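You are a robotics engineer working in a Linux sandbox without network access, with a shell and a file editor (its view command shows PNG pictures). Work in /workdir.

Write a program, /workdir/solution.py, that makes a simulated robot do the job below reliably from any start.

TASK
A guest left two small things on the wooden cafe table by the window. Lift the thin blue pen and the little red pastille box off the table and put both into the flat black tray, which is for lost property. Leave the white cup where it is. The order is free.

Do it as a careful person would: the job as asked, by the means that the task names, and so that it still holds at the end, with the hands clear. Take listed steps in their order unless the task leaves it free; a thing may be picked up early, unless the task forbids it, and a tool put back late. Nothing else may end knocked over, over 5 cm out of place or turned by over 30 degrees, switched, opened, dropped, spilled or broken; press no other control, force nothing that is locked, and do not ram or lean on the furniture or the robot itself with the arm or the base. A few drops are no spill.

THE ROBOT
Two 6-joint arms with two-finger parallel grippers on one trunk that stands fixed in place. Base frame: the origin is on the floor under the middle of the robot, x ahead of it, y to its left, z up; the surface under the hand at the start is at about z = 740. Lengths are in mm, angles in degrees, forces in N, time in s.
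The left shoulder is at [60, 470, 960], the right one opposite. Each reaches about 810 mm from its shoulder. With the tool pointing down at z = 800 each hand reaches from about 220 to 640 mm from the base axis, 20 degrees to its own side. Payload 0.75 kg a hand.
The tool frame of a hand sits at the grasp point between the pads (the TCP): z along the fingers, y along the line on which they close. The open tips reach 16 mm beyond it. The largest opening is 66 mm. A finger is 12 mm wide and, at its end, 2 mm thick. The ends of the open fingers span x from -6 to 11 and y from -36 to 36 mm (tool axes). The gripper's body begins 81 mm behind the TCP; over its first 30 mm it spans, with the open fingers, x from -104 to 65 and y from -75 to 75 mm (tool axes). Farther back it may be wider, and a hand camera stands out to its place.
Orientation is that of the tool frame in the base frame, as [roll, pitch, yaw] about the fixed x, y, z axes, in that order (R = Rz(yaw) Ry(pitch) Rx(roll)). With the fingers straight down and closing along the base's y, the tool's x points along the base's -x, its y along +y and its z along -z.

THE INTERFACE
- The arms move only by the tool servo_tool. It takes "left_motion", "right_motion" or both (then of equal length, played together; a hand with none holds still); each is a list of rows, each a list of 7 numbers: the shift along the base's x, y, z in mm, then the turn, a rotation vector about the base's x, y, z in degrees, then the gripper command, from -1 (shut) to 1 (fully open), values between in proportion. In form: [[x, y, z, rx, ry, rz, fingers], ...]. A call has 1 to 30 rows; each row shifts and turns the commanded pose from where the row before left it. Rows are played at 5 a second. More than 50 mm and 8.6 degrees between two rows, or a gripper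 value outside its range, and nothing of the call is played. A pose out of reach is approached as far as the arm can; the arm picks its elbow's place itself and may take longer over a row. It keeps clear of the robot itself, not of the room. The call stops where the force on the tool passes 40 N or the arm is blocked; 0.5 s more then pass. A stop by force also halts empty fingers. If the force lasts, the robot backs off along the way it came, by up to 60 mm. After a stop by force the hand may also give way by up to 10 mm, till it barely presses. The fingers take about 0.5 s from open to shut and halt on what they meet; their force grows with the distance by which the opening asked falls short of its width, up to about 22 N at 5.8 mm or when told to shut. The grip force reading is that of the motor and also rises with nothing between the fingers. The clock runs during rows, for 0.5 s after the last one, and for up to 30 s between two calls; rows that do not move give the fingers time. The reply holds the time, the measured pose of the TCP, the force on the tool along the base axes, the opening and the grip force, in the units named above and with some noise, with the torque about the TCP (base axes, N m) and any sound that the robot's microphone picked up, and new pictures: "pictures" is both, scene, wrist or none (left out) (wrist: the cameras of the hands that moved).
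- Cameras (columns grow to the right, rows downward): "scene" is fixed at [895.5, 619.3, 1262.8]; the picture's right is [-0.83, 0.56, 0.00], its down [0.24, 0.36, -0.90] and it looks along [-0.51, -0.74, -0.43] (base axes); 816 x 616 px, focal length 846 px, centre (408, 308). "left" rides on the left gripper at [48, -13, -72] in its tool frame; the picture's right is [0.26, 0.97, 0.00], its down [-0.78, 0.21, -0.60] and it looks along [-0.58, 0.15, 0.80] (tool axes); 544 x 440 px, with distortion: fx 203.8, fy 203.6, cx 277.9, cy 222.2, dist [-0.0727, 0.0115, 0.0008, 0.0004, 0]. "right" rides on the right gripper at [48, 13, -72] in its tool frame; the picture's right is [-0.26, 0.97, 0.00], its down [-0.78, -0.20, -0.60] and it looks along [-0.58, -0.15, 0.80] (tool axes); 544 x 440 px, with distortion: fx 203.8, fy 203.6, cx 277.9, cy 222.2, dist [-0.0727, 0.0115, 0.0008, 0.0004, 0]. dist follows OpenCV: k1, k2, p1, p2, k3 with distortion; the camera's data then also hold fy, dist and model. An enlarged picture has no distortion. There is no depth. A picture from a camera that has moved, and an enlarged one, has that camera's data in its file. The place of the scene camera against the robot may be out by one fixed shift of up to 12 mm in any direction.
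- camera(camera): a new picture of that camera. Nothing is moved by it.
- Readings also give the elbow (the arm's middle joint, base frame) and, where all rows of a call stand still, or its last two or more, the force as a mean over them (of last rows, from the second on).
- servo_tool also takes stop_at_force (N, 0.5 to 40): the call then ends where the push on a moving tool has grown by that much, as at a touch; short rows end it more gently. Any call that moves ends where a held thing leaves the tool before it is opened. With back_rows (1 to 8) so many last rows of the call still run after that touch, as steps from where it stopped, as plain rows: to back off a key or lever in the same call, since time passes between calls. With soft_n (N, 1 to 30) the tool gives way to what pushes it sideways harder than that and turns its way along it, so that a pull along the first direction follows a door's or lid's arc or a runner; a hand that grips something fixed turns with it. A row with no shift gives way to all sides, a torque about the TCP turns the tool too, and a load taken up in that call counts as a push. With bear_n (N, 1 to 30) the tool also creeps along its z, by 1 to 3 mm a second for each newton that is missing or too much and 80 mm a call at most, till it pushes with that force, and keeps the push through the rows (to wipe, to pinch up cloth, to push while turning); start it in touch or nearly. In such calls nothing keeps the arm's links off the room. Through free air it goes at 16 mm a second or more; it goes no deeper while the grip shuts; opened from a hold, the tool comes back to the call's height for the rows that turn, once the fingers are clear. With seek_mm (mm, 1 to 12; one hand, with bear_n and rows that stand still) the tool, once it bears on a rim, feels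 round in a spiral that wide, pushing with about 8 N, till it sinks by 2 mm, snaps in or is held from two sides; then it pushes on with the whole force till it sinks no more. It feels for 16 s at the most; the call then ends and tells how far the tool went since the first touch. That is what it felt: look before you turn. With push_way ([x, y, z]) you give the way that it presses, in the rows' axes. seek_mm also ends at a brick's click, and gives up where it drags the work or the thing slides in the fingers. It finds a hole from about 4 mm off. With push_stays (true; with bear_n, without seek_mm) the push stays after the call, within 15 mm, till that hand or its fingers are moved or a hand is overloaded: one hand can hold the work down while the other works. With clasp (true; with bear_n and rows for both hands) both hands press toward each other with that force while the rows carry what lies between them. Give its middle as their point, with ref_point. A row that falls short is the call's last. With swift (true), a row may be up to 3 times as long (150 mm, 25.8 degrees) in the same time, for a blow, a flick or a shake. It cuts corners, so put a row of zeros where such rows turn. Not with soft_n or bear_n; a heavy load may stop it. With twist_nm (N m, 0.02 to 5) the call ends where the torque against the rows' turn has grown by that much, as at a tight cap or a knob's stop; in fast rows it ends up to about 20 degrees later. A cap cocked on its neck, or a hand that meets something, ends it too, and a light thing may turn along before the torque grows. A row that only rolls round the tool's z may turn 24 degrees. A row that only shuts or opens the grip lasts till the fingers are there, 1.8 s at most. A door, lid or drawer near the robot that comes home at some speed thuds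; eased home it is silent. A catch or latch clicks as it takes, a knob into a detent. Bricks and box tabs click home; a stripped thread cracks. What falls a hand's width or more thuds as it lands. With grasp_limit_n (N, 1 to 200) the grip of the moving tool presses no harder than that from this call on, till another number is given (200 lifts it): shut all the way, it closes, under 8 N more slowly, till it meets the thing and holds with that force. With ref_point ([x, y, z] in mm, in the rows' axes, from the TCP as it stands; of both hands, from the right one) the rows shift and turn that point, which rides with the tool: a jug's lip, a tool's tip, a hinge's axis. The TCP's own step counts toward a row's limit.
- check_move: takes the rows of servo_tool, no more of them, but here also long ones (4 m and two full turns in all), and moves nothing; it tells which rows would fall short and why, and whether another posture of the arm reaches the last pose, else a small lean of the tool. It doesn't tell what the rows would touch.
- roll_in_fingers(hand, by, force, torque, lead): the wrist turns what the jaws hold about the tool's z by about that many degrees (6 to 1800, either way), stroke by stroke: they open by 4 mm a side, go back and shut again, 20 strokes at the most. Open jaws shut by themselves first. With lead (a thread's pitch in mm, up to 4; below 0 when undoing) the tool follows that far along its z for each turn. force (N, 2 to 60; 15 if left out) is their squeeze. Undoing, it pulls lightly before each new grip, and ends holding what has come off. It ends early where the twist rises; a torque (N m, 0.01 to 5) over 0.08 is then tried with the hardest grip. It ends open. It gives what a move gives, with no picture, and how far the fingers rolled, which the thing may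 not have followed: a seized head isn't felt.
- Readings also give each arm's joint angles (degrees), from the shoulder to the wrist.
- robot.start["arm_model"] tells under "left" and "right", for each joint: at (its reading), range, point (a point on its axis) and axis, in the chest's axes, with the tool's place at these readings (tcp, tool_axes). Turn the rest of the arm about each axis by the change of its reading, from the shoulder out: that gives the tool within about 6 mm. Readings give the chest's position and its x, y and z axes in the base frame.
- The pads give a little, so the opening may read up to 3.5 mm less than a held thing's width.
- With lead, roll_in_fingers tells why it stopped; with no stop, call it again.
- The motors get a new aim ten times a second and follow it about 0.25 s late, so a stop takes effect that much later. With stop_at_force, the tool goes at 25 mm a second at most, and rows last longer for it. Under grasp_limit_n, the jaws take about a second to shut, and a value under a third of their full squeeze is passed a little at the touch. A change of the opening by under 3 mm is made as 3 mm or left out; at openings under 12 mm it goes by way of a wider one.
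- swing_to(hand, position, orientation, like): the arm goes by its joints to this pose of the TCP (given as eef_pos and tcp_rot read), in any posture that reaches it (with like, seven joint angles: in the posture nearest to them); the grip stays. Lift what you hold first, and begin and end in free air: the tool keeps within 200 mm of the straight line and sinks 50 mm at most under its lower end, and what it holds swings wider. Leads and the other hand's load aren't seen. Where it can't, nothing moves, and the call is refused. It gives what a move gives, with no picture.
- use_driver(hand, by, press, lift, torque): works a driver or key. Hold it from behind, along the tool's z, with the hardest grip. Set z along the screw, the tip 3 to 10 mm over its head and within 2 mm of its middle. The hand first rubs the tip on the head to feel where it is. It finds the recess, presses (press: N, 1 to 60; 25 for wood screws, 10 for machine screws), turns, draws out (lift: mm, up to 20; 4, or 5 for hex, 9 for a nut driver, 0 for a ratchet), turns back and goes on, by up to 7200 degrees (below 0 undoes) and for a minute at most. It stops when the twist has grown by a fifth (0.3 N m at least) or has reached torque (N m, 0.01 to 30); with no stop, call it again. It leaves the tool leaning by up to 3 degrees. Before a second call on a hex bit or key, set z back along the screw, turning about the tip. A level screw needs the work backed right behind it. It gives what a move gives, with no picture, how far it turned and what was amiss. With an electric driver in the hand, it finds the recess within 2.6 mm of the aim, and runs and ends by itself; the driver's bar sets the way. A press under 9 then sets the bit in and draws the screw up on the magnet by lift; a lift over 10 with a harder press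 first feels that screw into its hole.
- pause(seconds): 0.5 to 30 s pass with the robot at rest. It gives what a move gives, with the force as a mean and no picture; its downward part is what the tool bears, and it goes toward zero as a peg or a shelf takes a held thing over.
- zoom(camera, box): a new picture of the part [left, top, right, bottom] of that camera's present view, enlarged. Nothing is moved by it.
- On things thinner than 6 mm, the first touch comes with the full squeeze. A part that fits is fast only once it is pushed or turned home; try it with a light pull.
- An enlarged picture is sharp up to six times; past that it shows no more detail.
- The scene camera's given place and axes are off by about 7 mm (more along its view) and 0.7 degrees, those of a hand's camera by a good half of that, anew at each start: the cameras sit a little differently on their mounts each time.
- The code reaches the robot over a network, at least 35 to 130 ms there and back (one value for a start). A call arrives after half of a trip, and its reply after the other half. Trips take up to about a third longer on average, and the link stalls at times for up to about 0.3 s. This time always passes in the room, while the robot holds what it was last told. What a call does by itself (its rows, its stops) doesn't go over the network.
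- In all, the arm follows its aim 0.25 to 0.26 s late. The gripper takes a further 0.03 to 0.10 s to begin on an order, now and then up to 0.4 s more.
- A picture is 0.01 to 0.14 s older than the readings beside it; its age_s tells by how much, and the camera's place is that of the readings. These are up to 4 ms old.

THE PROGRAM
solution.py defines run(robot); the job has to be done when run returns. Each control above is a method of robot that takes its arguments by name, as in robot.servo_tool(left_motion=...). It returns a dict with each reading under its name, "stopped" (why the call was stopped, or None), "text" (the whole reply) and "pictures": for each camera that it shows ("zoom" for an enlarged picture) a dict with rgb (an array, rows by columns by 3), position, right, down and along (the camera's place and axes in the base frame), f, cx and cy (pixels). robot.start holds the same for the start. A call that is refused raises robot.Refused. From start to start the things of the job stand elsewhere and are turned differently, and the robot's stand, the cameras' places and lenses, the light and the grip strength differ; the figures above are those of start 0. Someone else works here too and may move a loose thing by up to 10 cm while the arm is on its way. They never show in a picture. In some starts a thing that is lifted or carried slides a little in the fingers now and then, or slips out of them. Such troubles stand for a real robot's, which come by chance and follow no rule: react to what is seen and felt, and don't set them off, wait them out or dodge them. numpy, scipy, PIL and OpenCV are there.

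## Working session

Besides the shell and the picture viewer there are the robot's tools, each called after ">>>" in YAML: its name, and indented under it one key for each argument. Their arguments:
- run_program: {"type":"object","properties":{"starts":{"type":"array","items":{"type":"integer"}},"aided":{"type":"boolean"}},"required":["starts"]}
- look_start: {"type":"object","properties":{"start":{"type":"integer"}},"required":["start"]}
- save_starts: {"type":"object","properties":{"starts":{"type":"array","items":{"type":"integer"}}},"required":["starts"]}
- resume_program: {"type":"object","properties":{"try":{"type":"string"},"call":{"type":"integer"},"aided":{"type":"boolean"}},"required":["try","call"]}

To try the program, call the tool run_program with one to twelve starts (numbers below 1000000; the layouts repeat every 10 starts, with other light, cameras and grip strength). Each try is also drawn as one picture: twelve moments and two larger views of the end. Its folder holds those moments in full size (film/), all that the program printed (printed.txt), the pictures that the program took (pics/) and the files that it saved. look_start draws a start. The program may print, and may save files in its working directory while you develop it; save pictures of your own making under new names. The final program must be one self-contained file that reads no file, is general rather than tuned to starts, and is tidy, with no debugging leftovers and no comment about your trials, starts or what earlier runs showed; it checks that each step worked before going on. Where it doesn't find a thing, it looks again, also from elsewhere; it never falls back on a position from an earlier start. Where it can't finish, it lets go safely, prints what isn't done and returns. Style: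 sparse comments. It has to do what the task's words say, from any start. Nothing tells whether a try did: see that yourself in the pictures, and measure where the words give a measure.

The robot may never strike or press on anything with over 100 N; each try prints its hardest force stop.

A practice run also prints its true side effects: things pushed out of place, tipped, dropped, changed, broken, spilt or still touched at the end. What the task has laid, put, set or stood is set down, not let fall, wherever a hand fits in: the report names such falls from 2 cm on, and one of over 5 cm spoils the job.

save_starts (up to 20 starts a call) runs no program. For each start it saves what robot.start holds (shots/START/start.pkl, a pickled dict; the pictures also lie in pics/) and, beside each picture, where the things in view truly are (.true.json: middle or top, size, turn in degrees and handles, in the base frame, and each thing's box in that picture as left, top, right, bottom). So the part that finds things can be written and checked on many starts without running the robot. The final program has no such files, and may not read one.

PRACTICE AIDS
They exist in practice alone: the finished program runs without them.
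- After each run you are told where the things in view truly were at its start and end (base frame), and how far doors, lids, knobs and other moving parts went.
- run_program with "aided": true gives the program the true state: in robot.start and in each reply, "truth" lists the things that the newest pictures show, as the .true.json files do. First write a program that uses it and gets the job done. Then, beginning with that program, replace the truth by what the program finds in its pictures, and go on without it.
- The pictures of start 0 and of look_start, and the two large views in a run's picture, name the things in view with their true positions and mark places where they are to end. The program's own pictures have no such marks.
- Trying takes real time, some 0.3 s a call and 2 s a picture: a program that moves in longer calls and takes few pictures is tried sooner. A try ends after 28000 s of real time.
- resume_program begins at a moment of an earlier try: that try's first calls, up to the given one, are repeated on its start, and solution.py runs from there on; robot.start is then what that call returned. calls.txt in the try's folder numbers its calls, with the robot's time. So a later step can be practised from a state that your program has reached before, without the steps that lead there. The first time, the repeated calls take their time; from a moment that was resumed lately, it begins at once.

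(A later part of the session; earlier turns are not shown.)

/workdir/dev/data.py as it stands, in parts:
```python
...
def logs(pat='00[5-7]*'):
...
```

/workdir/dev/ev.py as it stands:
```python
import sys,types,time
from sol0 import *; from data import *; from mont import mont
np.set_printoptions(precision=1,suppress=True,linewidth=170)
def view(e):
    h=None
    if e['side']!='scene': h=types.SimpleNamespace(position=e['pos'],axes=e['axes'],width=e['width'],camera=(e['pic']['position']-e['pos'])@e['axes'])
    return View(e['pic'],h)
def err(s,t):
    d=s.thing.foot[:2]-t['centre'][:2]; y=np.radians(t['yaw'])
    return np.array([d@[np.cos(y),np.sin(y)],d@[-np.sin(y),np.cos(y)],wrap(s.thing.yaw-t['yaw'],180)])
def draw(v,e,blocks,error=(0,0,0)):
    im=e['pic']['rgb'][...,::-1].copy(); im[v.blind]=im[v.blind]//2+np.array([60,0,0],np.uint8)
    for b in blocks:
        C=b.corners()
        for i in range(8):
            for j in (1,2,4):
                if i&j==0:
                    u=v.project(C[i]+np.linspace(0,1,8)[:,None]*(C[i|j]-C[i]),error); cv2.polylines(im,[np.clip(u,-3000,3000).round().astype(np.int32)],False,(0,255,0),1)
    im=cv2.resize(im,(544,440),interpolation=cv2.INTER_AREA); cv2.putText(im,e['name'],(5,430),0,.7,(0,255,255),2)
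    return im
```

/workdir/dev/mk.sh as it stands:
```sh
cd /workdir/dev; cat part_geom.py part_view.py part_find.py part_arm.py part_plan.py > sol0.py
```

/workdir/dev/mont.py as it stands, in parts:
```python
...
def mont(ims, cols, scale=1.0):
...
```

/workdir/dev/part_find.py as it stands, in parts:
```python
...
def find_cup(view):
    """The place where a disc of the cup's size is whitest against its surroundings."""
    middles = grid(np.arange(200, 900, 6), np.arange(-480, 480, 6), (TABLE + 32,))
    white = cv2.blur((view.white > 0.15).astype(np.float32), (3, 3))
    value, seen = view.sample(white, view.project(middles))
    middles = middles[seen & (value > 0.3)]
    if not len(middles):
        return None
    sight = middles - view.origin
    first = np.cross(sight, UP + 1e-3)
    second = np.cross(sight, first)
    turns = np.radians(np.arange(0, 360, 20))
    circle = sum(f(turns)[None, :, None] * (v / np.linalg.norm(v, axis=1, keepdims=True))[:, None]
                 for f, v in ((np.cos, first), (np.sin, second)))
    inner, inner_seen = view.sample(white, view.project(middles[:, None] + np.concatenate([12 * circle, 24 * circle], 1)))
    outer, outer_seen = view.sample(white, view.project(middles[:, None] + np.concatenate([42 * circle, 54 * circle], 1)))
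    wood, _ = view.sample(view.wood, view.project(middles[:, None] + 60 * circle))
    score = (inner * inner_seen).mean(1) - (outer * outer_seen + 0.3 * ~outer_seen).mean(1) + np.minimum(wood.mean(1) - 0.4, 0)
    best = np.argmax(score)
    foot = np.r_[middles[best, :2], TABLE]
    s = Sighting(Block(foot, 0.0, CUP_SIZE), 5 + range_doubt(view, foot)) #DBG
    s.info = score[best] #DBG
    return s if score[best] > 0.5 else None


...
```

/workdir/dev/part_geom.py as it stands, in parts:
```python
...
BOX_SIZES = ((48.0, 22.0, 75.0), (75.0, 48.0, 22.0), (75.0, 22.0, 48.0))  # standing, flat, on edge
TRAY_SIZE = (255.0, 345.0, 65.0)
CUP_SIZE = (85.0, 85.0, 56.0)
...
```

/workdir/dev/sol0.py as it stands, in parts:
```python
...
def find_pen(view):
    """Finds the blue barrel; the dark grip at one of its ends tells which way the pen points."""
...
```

View /workdir/dev/m1.png

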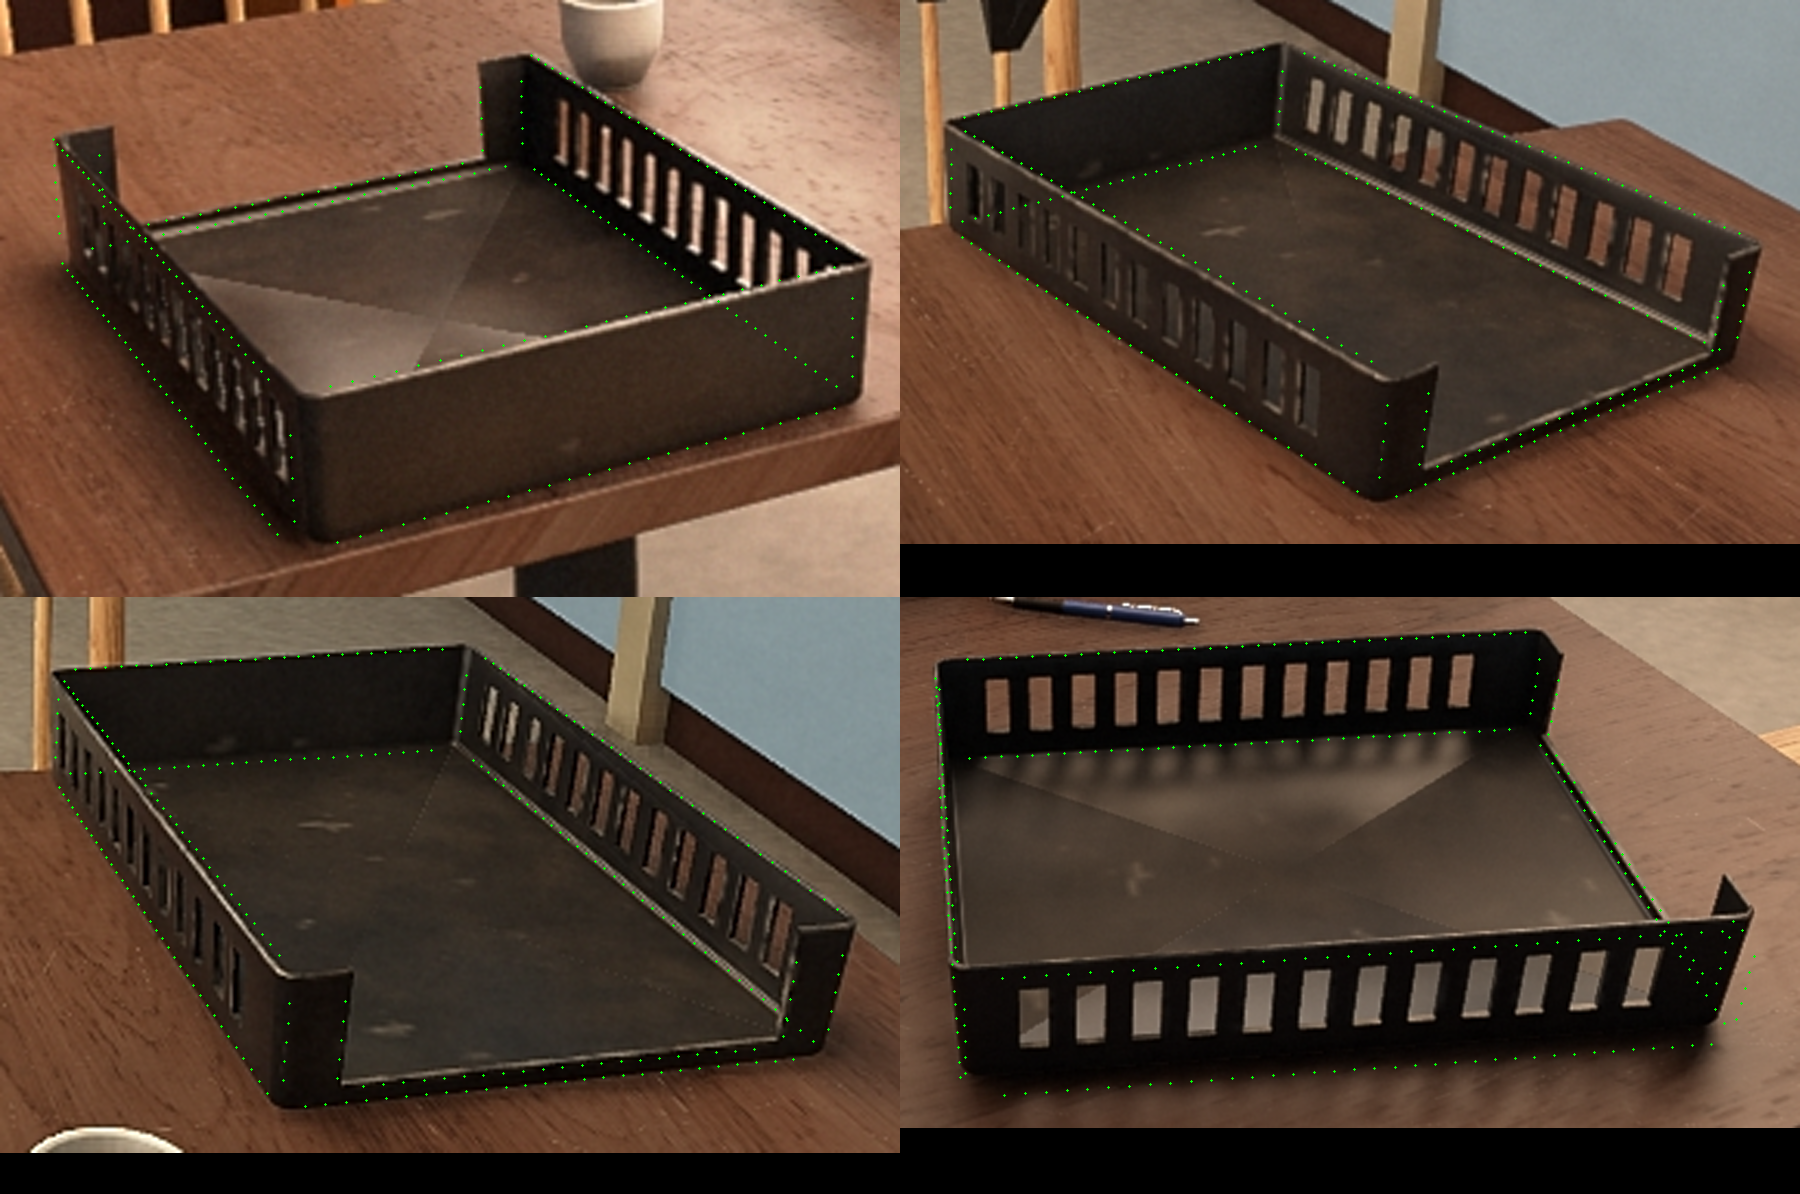

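```bash
cd /workdir/dev; sed -i 's/TRAY_SIZE = (255.0, 345.0, 65.0)/TRAY_SIZE = (251.0, 341.0, 64.0)/' part_geom.py; sed -i 's/return s if score\[best\] > 0.5 else None/return s if score[best] > 0.6 else None/' part_find.py; sh mk.sh; cat > t.py <<'E'
from ev import *
import collections
C=collections.Counter(); cups=[]
for e in logs():
    v=view(e); held=e['tag'][:3] if e['tag'].split('_')[-1] in ('up','over','down') else None
    for n,f in (('pen',find_pen),('box',find_box),('cup',find_cup)):
        if n==held: continue
        s=f(v); vis=n in e['seen']
        if s is None:
            C[n,'miss' if vis else 'none']+=1
            if n!='cup' and e['tag'] in ('endview','trayview',n+'_left') and vis: print('miss',n,e['name'])
            continue
        d=np.hypot(*err(s,e['T'][n])[:2])
        if n=='cup': cups.append((round(s.info,2),d>2.2*s.doubt+5,e['side']=='scene')); continue
        if d>2*s.doubt+8 or (n=='box' and s.whole and s.thing.size!=BOX_SIZES[0]):
            C[n,'bad']+=1; print('bad',n,e['name'],e['side'],'vis' if vis else 'unseen',err(s,e['T'][n]),'d%.0f'%s.doubt,s.whole,s.thing.size if n=='box' else '',getattr(s,'info',[''])[0])
        else: C[n,'ok']+=1
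print(C)
for sc in (False,True):
  print('true',sorted(float(c[0]) for c in cups if not c[1] and c[2]==sc)); print('false',sorted(float(c[0]) for c in cups if c[1] and c[2]==sc))
E
python3 t.py
```

```text
miss pen 05s0_0_trayview
bad box 05s0_0_trayview left vis [-27.4  14.8   0.4] d41 True (75.0, 22.0, 48.0) 3.64095995129576
bad box 05s0_6_pen_over scene vis [-86.4  88.5 -35.7] d45 False (75.0, 48.0, 22.0) 17.115629425825656
bad pen 05s0_8_pen_left left vis [-39.2  -9.8  -0.8] d14 True  
miss box 05s0_9_trayview
miss pen 05s5_0_trayview
miss box 05s5_0_trayview
miss pen 05s5_8_pen_left
bad box 05s5_8_pen_left left vis [-75.5 -99.7  85.9] d24 False (75.0, 22.0, 48.0) 8.5547369068169
miss pen 06s1_0_trayview
miss box 06s1_0_trayview
miss box 06s1_9_trayview
bad pen 06s1_16_box_down left vis [-36.3   0.8  -3.3] d10 False  
bad box 06s1_19_end scene vis [-18.9 -25.2  41.4] d52 True (75.0, 48.0, 22.0) 11.472957727449494
miss pen 06s4_0_trayview
bad box 06s4_0_trayview left vis [ -16.  -118.1   66.8] d38 False (48.0, 22.0, 75.0) 0.5928065498106702
miss box 06s4_9_trayview
bad pen 06s4_22_box_over left vis [-46.5   9.1  -9.4] d14 True  
bad box 06s4_27_end scene vis [-11.6   4.8  -4.5] d48 True (75.0, 22.0, 48.0) 8.859478697971616
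miss pen 06s5_0_trayview
miss pen 06s8_0_trayview
miss box 06s8_0_trayview
bad pen 06s8_3_pen_at left vis [-17.8  -3.7   4.1] d4 False  
bad box 06s8_3_pen_at left vis [ -18.7 -133.1  -80.6] d63 False (48.0, 22.0, 75.0) 8.464854404003304
miss box 06s8_9_trayview
bad pen 06s8_16_box_down left vis [-29.4 -11.6   2.2] d11 False  
miss pen 07s11_0_trayview
miss box 07s11_0_trayview
miss box 07s11_10_trayview
bad pen 07s11_17_box_down left vis [-37.4  -5.1  -6. ] d10 False  
miss pen 07s18_0_trayview
miss box 07s18_0_trayview
bad pen 07s18_8_pen_left left vis [-43.9   8.1   3. ] d13 False  
miss box 07s18_9_trayview
bad box 07s18_18_endview left vis [-28.2 -20.8   4.7] d30 True (75.0, 22.0, 48.0) 2.9095060083874764
miss pen 07s2_0_trayview
miss pen 07s3_0_trayview
bad box 07s3_11_trayview left vis [-43.9  25.9   4. ] d41 True (75.0, 22.0, 48.0) 6.027015134766112
miss pen 07s5_0_trayview
miss pen 07s6_0_trayview
bad box 07s6_6_pen_over scene vis [ 106.4 -152.9  -39.2] d76 False (75.0, 22.0, 48.0) 36.26070440023538
miss box 07s6_9_trayview
miss box 07s7_0_trayview
miss box 07s7_9_trayview
miss pen 07s9_0_trayview
bad box 07s9_7_pen_over scene vis [28.2 -7.2 -4. ] d31 True (75.0, 22.0, 48.0) 3.6621692182361287
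miss box 07s9_10_trayview
bad box 07s9_20_end scene vis [ 20.8 -81.  -37. ] d30 False (75.0, 22.0, 48.0) 28.899161967182685
Counter({('cup', 'miss'): 168, ('pen', 'ok'): 121, ('box', 'miss'): 113, ('box', 'ok'): 91, ('pen', 'miss'): 84, ('box', 'bad'): 12, ('pen', 'bad'): 7})
true [0.66, 0.68, 0.69, 0.7, 0.7, 0.72, 0.73, 0.73, 0.75, 0.75, 0.8, 0.8, 0.84, 0.84, 0.85, 0.86, 0.87, 0.89, 0.9, 0.9, 0.91, 0.91, 0.91, 0.92, 0.94, 0.94, 0.95, 0.95, 0.96, 0.96, 0.96, 0.96, 0.97, 0.97, 0.97, 0.97, 0.97, 0.98, 0.98, 0.99, 0.99, 0.99, 0.99, 0.99, 0.99, 0.99, 1.0, 1.0, 1.0, 1.0]
false [0.61, 0.61, 0.62, 0.62, 0.62, 0.63, 0.63, 0.64, 0.67, 0.67, 0.68, 0.68, 0.69, 0.69, 0.7, 0.7, 0.73, 0.8]
true [0.71, 0.9, 0.91, 0.91, 0.92, 0.92, 0.94, 0.97, 0.97, 0.97, 0.98, 1.0]
false [0.64, 0.68, 0.68, 0.68, 0.68, 0.69, 0.69, 0.7, 0.7, 0.73, 0.76, 0.76, 0.76, 0.77, 0.77, 0.77, 0.77, 0.79, 0.79, 0.79]
```

```bash
cd /workdir; ls runs/008_start5 runs/007_start3; head -c 1500 runs/008_start5/calls.txt; echo; cat runs/008_start5/printed.txt | head -40; cat solution.py | tail -30
```

```text
runs/007_start3:
calls.txt
film
film.png
log.pkl
pics
printed.txt
solution.py

runs/008_start5:
calls.txt
film
film.png
pics
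printed.txt
solution.py
1 4.3 s servo_tool
2 7.8 s servo_tool
3 7.9 s camera
4 12.8 s servo_tool
5 12.9 s camera
6 15.4 s servo_tool
7 15.5 s camera
8 17.2 s servo_tool
9 18.1 s servo_tool
10 18.9 s servo_tool
11 19.9 s servo_tool
12 20.8 s servo_tool
13 21.6 s servo_tool
14 22.4 s servo_tool
15 22.6 s camera
16 24.5 s servo_tool
17 25.8 s servo_tool
18 27.5 s servo_tool
19 29.4 s servo_tool
20 29.5 s camera
21 36.5 s servo_tool
22 37.5 s servo_tool
23 37.6 s camera
24 37.8 s camera
25 40.0 s servo_tool
26 41.5 s servo_tool
27 42.4 s servo_tool
28 43.2 s servo_tool
29 44.2 s servo_tool
30 45.0 s servo_tool
31 45.9 s servo_tool
32 46.7 s servo_tool
33 47.6 s servo_tool
34 47.8 s camera
35 50.5 s servo_tool
36 51.8 s servo_tool
37 53.5 s servo_tool
38 55.8 s servo_tool
39 55.9 s camera
40 57.0 s servo_tool
41 58.0 s servo_tool
42 58.9 s servo_tool
43 60.4 s servo_tool
44 61.3 s servo_tool
45 62.1 s servo_tool
46 63.0 s servo_tool
47 63.8 s servo_tool
48 64.7 s servo_tool
49 65.7 s servo_tool
50 67.1 s servo_tool
51 68.6 s servo_tool
52 70.0 s servo_tool
53 71.5 s servo_tool

[661.3, 177.5, 882.0] [-3.4, 0.7, -9.8] [25.1, 56.2, 0.0, 36.7, 3.3, 61.5, 61.4]
[660.8, 177.8, 889.3] [-19.7, 9.7, -3.4] 38.2 stopped in row 1 (left hand): the force on the tool passed its limit at 40 N (the readings are from after the stop); the commanded pose is now the measured one
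[659.0, 178.9, 883.0] [25.7, -11.7, 2.1] 39.5 None
[655.2, 180.7, 871.7] [36.4, -17.3, -1.3] 41.6 None
[652.0, 182.1, 863.8] [26.8, -12.2, 2.4] 43.1 None
[647.8, 184.0, 852.5] [34.4, -16.2, -3.3] 45.2 None
[645.4, 185.5, 853.0] [33.5, -15.8, -2.1] 46.8 None
[642.9, 186.7, 854.1] [33.5, -16.2, -2.6] 48.6 None
[640.2, 187.8, 853.9] [32.4, -16.2, -1.4] 50.2 None
[637.8, 189.0, 854.5] [31.6, -15.5, -2.8] 51.7 None
[634.6, 190.6, 854.5] [30.7, -14.7, -3.4] 53.5 None
[624.4, 195.6, 855.8] [28.6, -14.3, -3.5] 59.3 None
[613.4, 200.6, 856.8] [27.0, -13.7, -3.3] 64.4 None
[602.3, 205.6, 858.5] [23.8, -12.4, -3.1] 69.3 None
[591.8, 210.6, 860.0] [23.8, -12.2, -4.1] 73.6 None
            if self.position[2] > height - 4:
                return
            goal = np.r_[place, min(height + 8, self.position[2] + stage)]
            wrist = goal - self.hand * self.axes[:, 2] - self.shoulder
            room = np.sqrt(max(self.reach**2 - wrist[2] ** 2, 0))
            goal[:2] -= wrist[:2] * max(0.0, 1 - room / np.hypot(*wrist[:2]))
            if not self.glide(goal, angles, 15.0):
                raise Trouble("the lift was stopped")

    def touch_down(self, position, above, below, ease=5.0):
        """Sinks in short steps till the hand halts on something. Tells whether it did."""
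        if not self.glide(position + UP * above, self.angles, 12.0):
            return True
        heights = [self.position[2]]
        while heights[-1] > position[2] - below and len(heights) < 30:
            drift = np.clip(0.5 * (position - self.position)[:2], -0.7, 0.7)
            if not self.play([[*drift, -3, 0, 0, 0]]):
                return True
            heights.append(self.position[2])
            if len(heights) > 2 and heights[-3] - heights[-1] < 1.3:
                self.play([[0, 0, ease, 0, 0, 0]])
                return True
        return False

np.set_printoptions(precision=1,suppress=True)
def run(robot):
    r=robot.start; print(r['left_eef_pos'],r['left_wrist_force'],r['left_joint angles'])
    for k in range(14):
        r=robot.servo_tool(left_motion=[[-2.7,1.3,0,0,0,0,0]]*(1 if k<10 else 4))
        print(r['left_eef_pos'],r['left_wrist_force'],r['left_joint angles'][3],r['stopped'])
```

```bash
cd /workdir/dev; grep -h touch ../runs/00[67]*/printed.txt | awk '{printf "%s ",$0; if(NR%4==0)print ""}'; cat > t.py <<'E'
from ev import *
ims=[]
want='05s0_8 06s1_16 06s4_22 07s18_8 07s11_17 06s8_16'.split()
for e in logs():
    if '_'.join(e['name'].split('_')[:2]) not in want: continue
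    v=view(e); bl=[s.thing for s in (find_pen(v),) if s]
    ims.append(draw(v,e,bl))
cv2.imwrite('m1.png',mont(ims,3,1.0))
E
python3 t.py
```

```text
touch True [0.9 0.5 1.4] touch True [ 1.2 -0.1  2.6] touch True [ 0.4 -1.   5.5] touch True [-2.9  2.4 -0.5] 
touch True [ 0.6 -0.3 -1.2] touch True [ 0.7  0.1 -1.8] touch True [ 1.6 -2.5 -0.9] touch True [ 1.1 -1.1  2.1] 
touch True [ 1.5 -0.4  1.4] touch True [ 0.6  0.7 -1. ] touch True [ 1.8 -1.   6.6] touch True [0.9 0.8 5.2] 
touch True [-0.4  0.2  1.2] touch True [ 0.3 -1.3  2.2] touch False [ -0.  -0. -18.] touch True [-0.6  0.8 -1.4] 
touch True [ 2.1 -1.3  5.4] touch True [ 1.8 -1.2 -1.5] touch True [-0.6  0.4  0.3] touch True [0.4 1.  3.4] 
touch True [ 1.5 -0.3 -1.9] touch True [ 1.2 -1.3  4.7] touch True [0.9 0.2 2.1] touch True [ 2.7 -1.1 21.4] 
touch True [-0.9  1.   1.9] touch True [ 0.8 -0.2  0.5] touch True [-1.2  2.2  0.8] touch True [0.9 0.1 1.7] 
touch True [ 1.3  0.7 -2.2] touch True [-0.3 -0.  -2.5] touch True [-0.4  1.   0.4] touch True [2.5 1.8 0.1] 
touch True [ 0.4  1.8 -3.1] touch True [ 0.6 -1.7 -0.5] touch True [ 0.3 -0.4  0.9] touch False [  0.8  -0.8 -17.1] 
```

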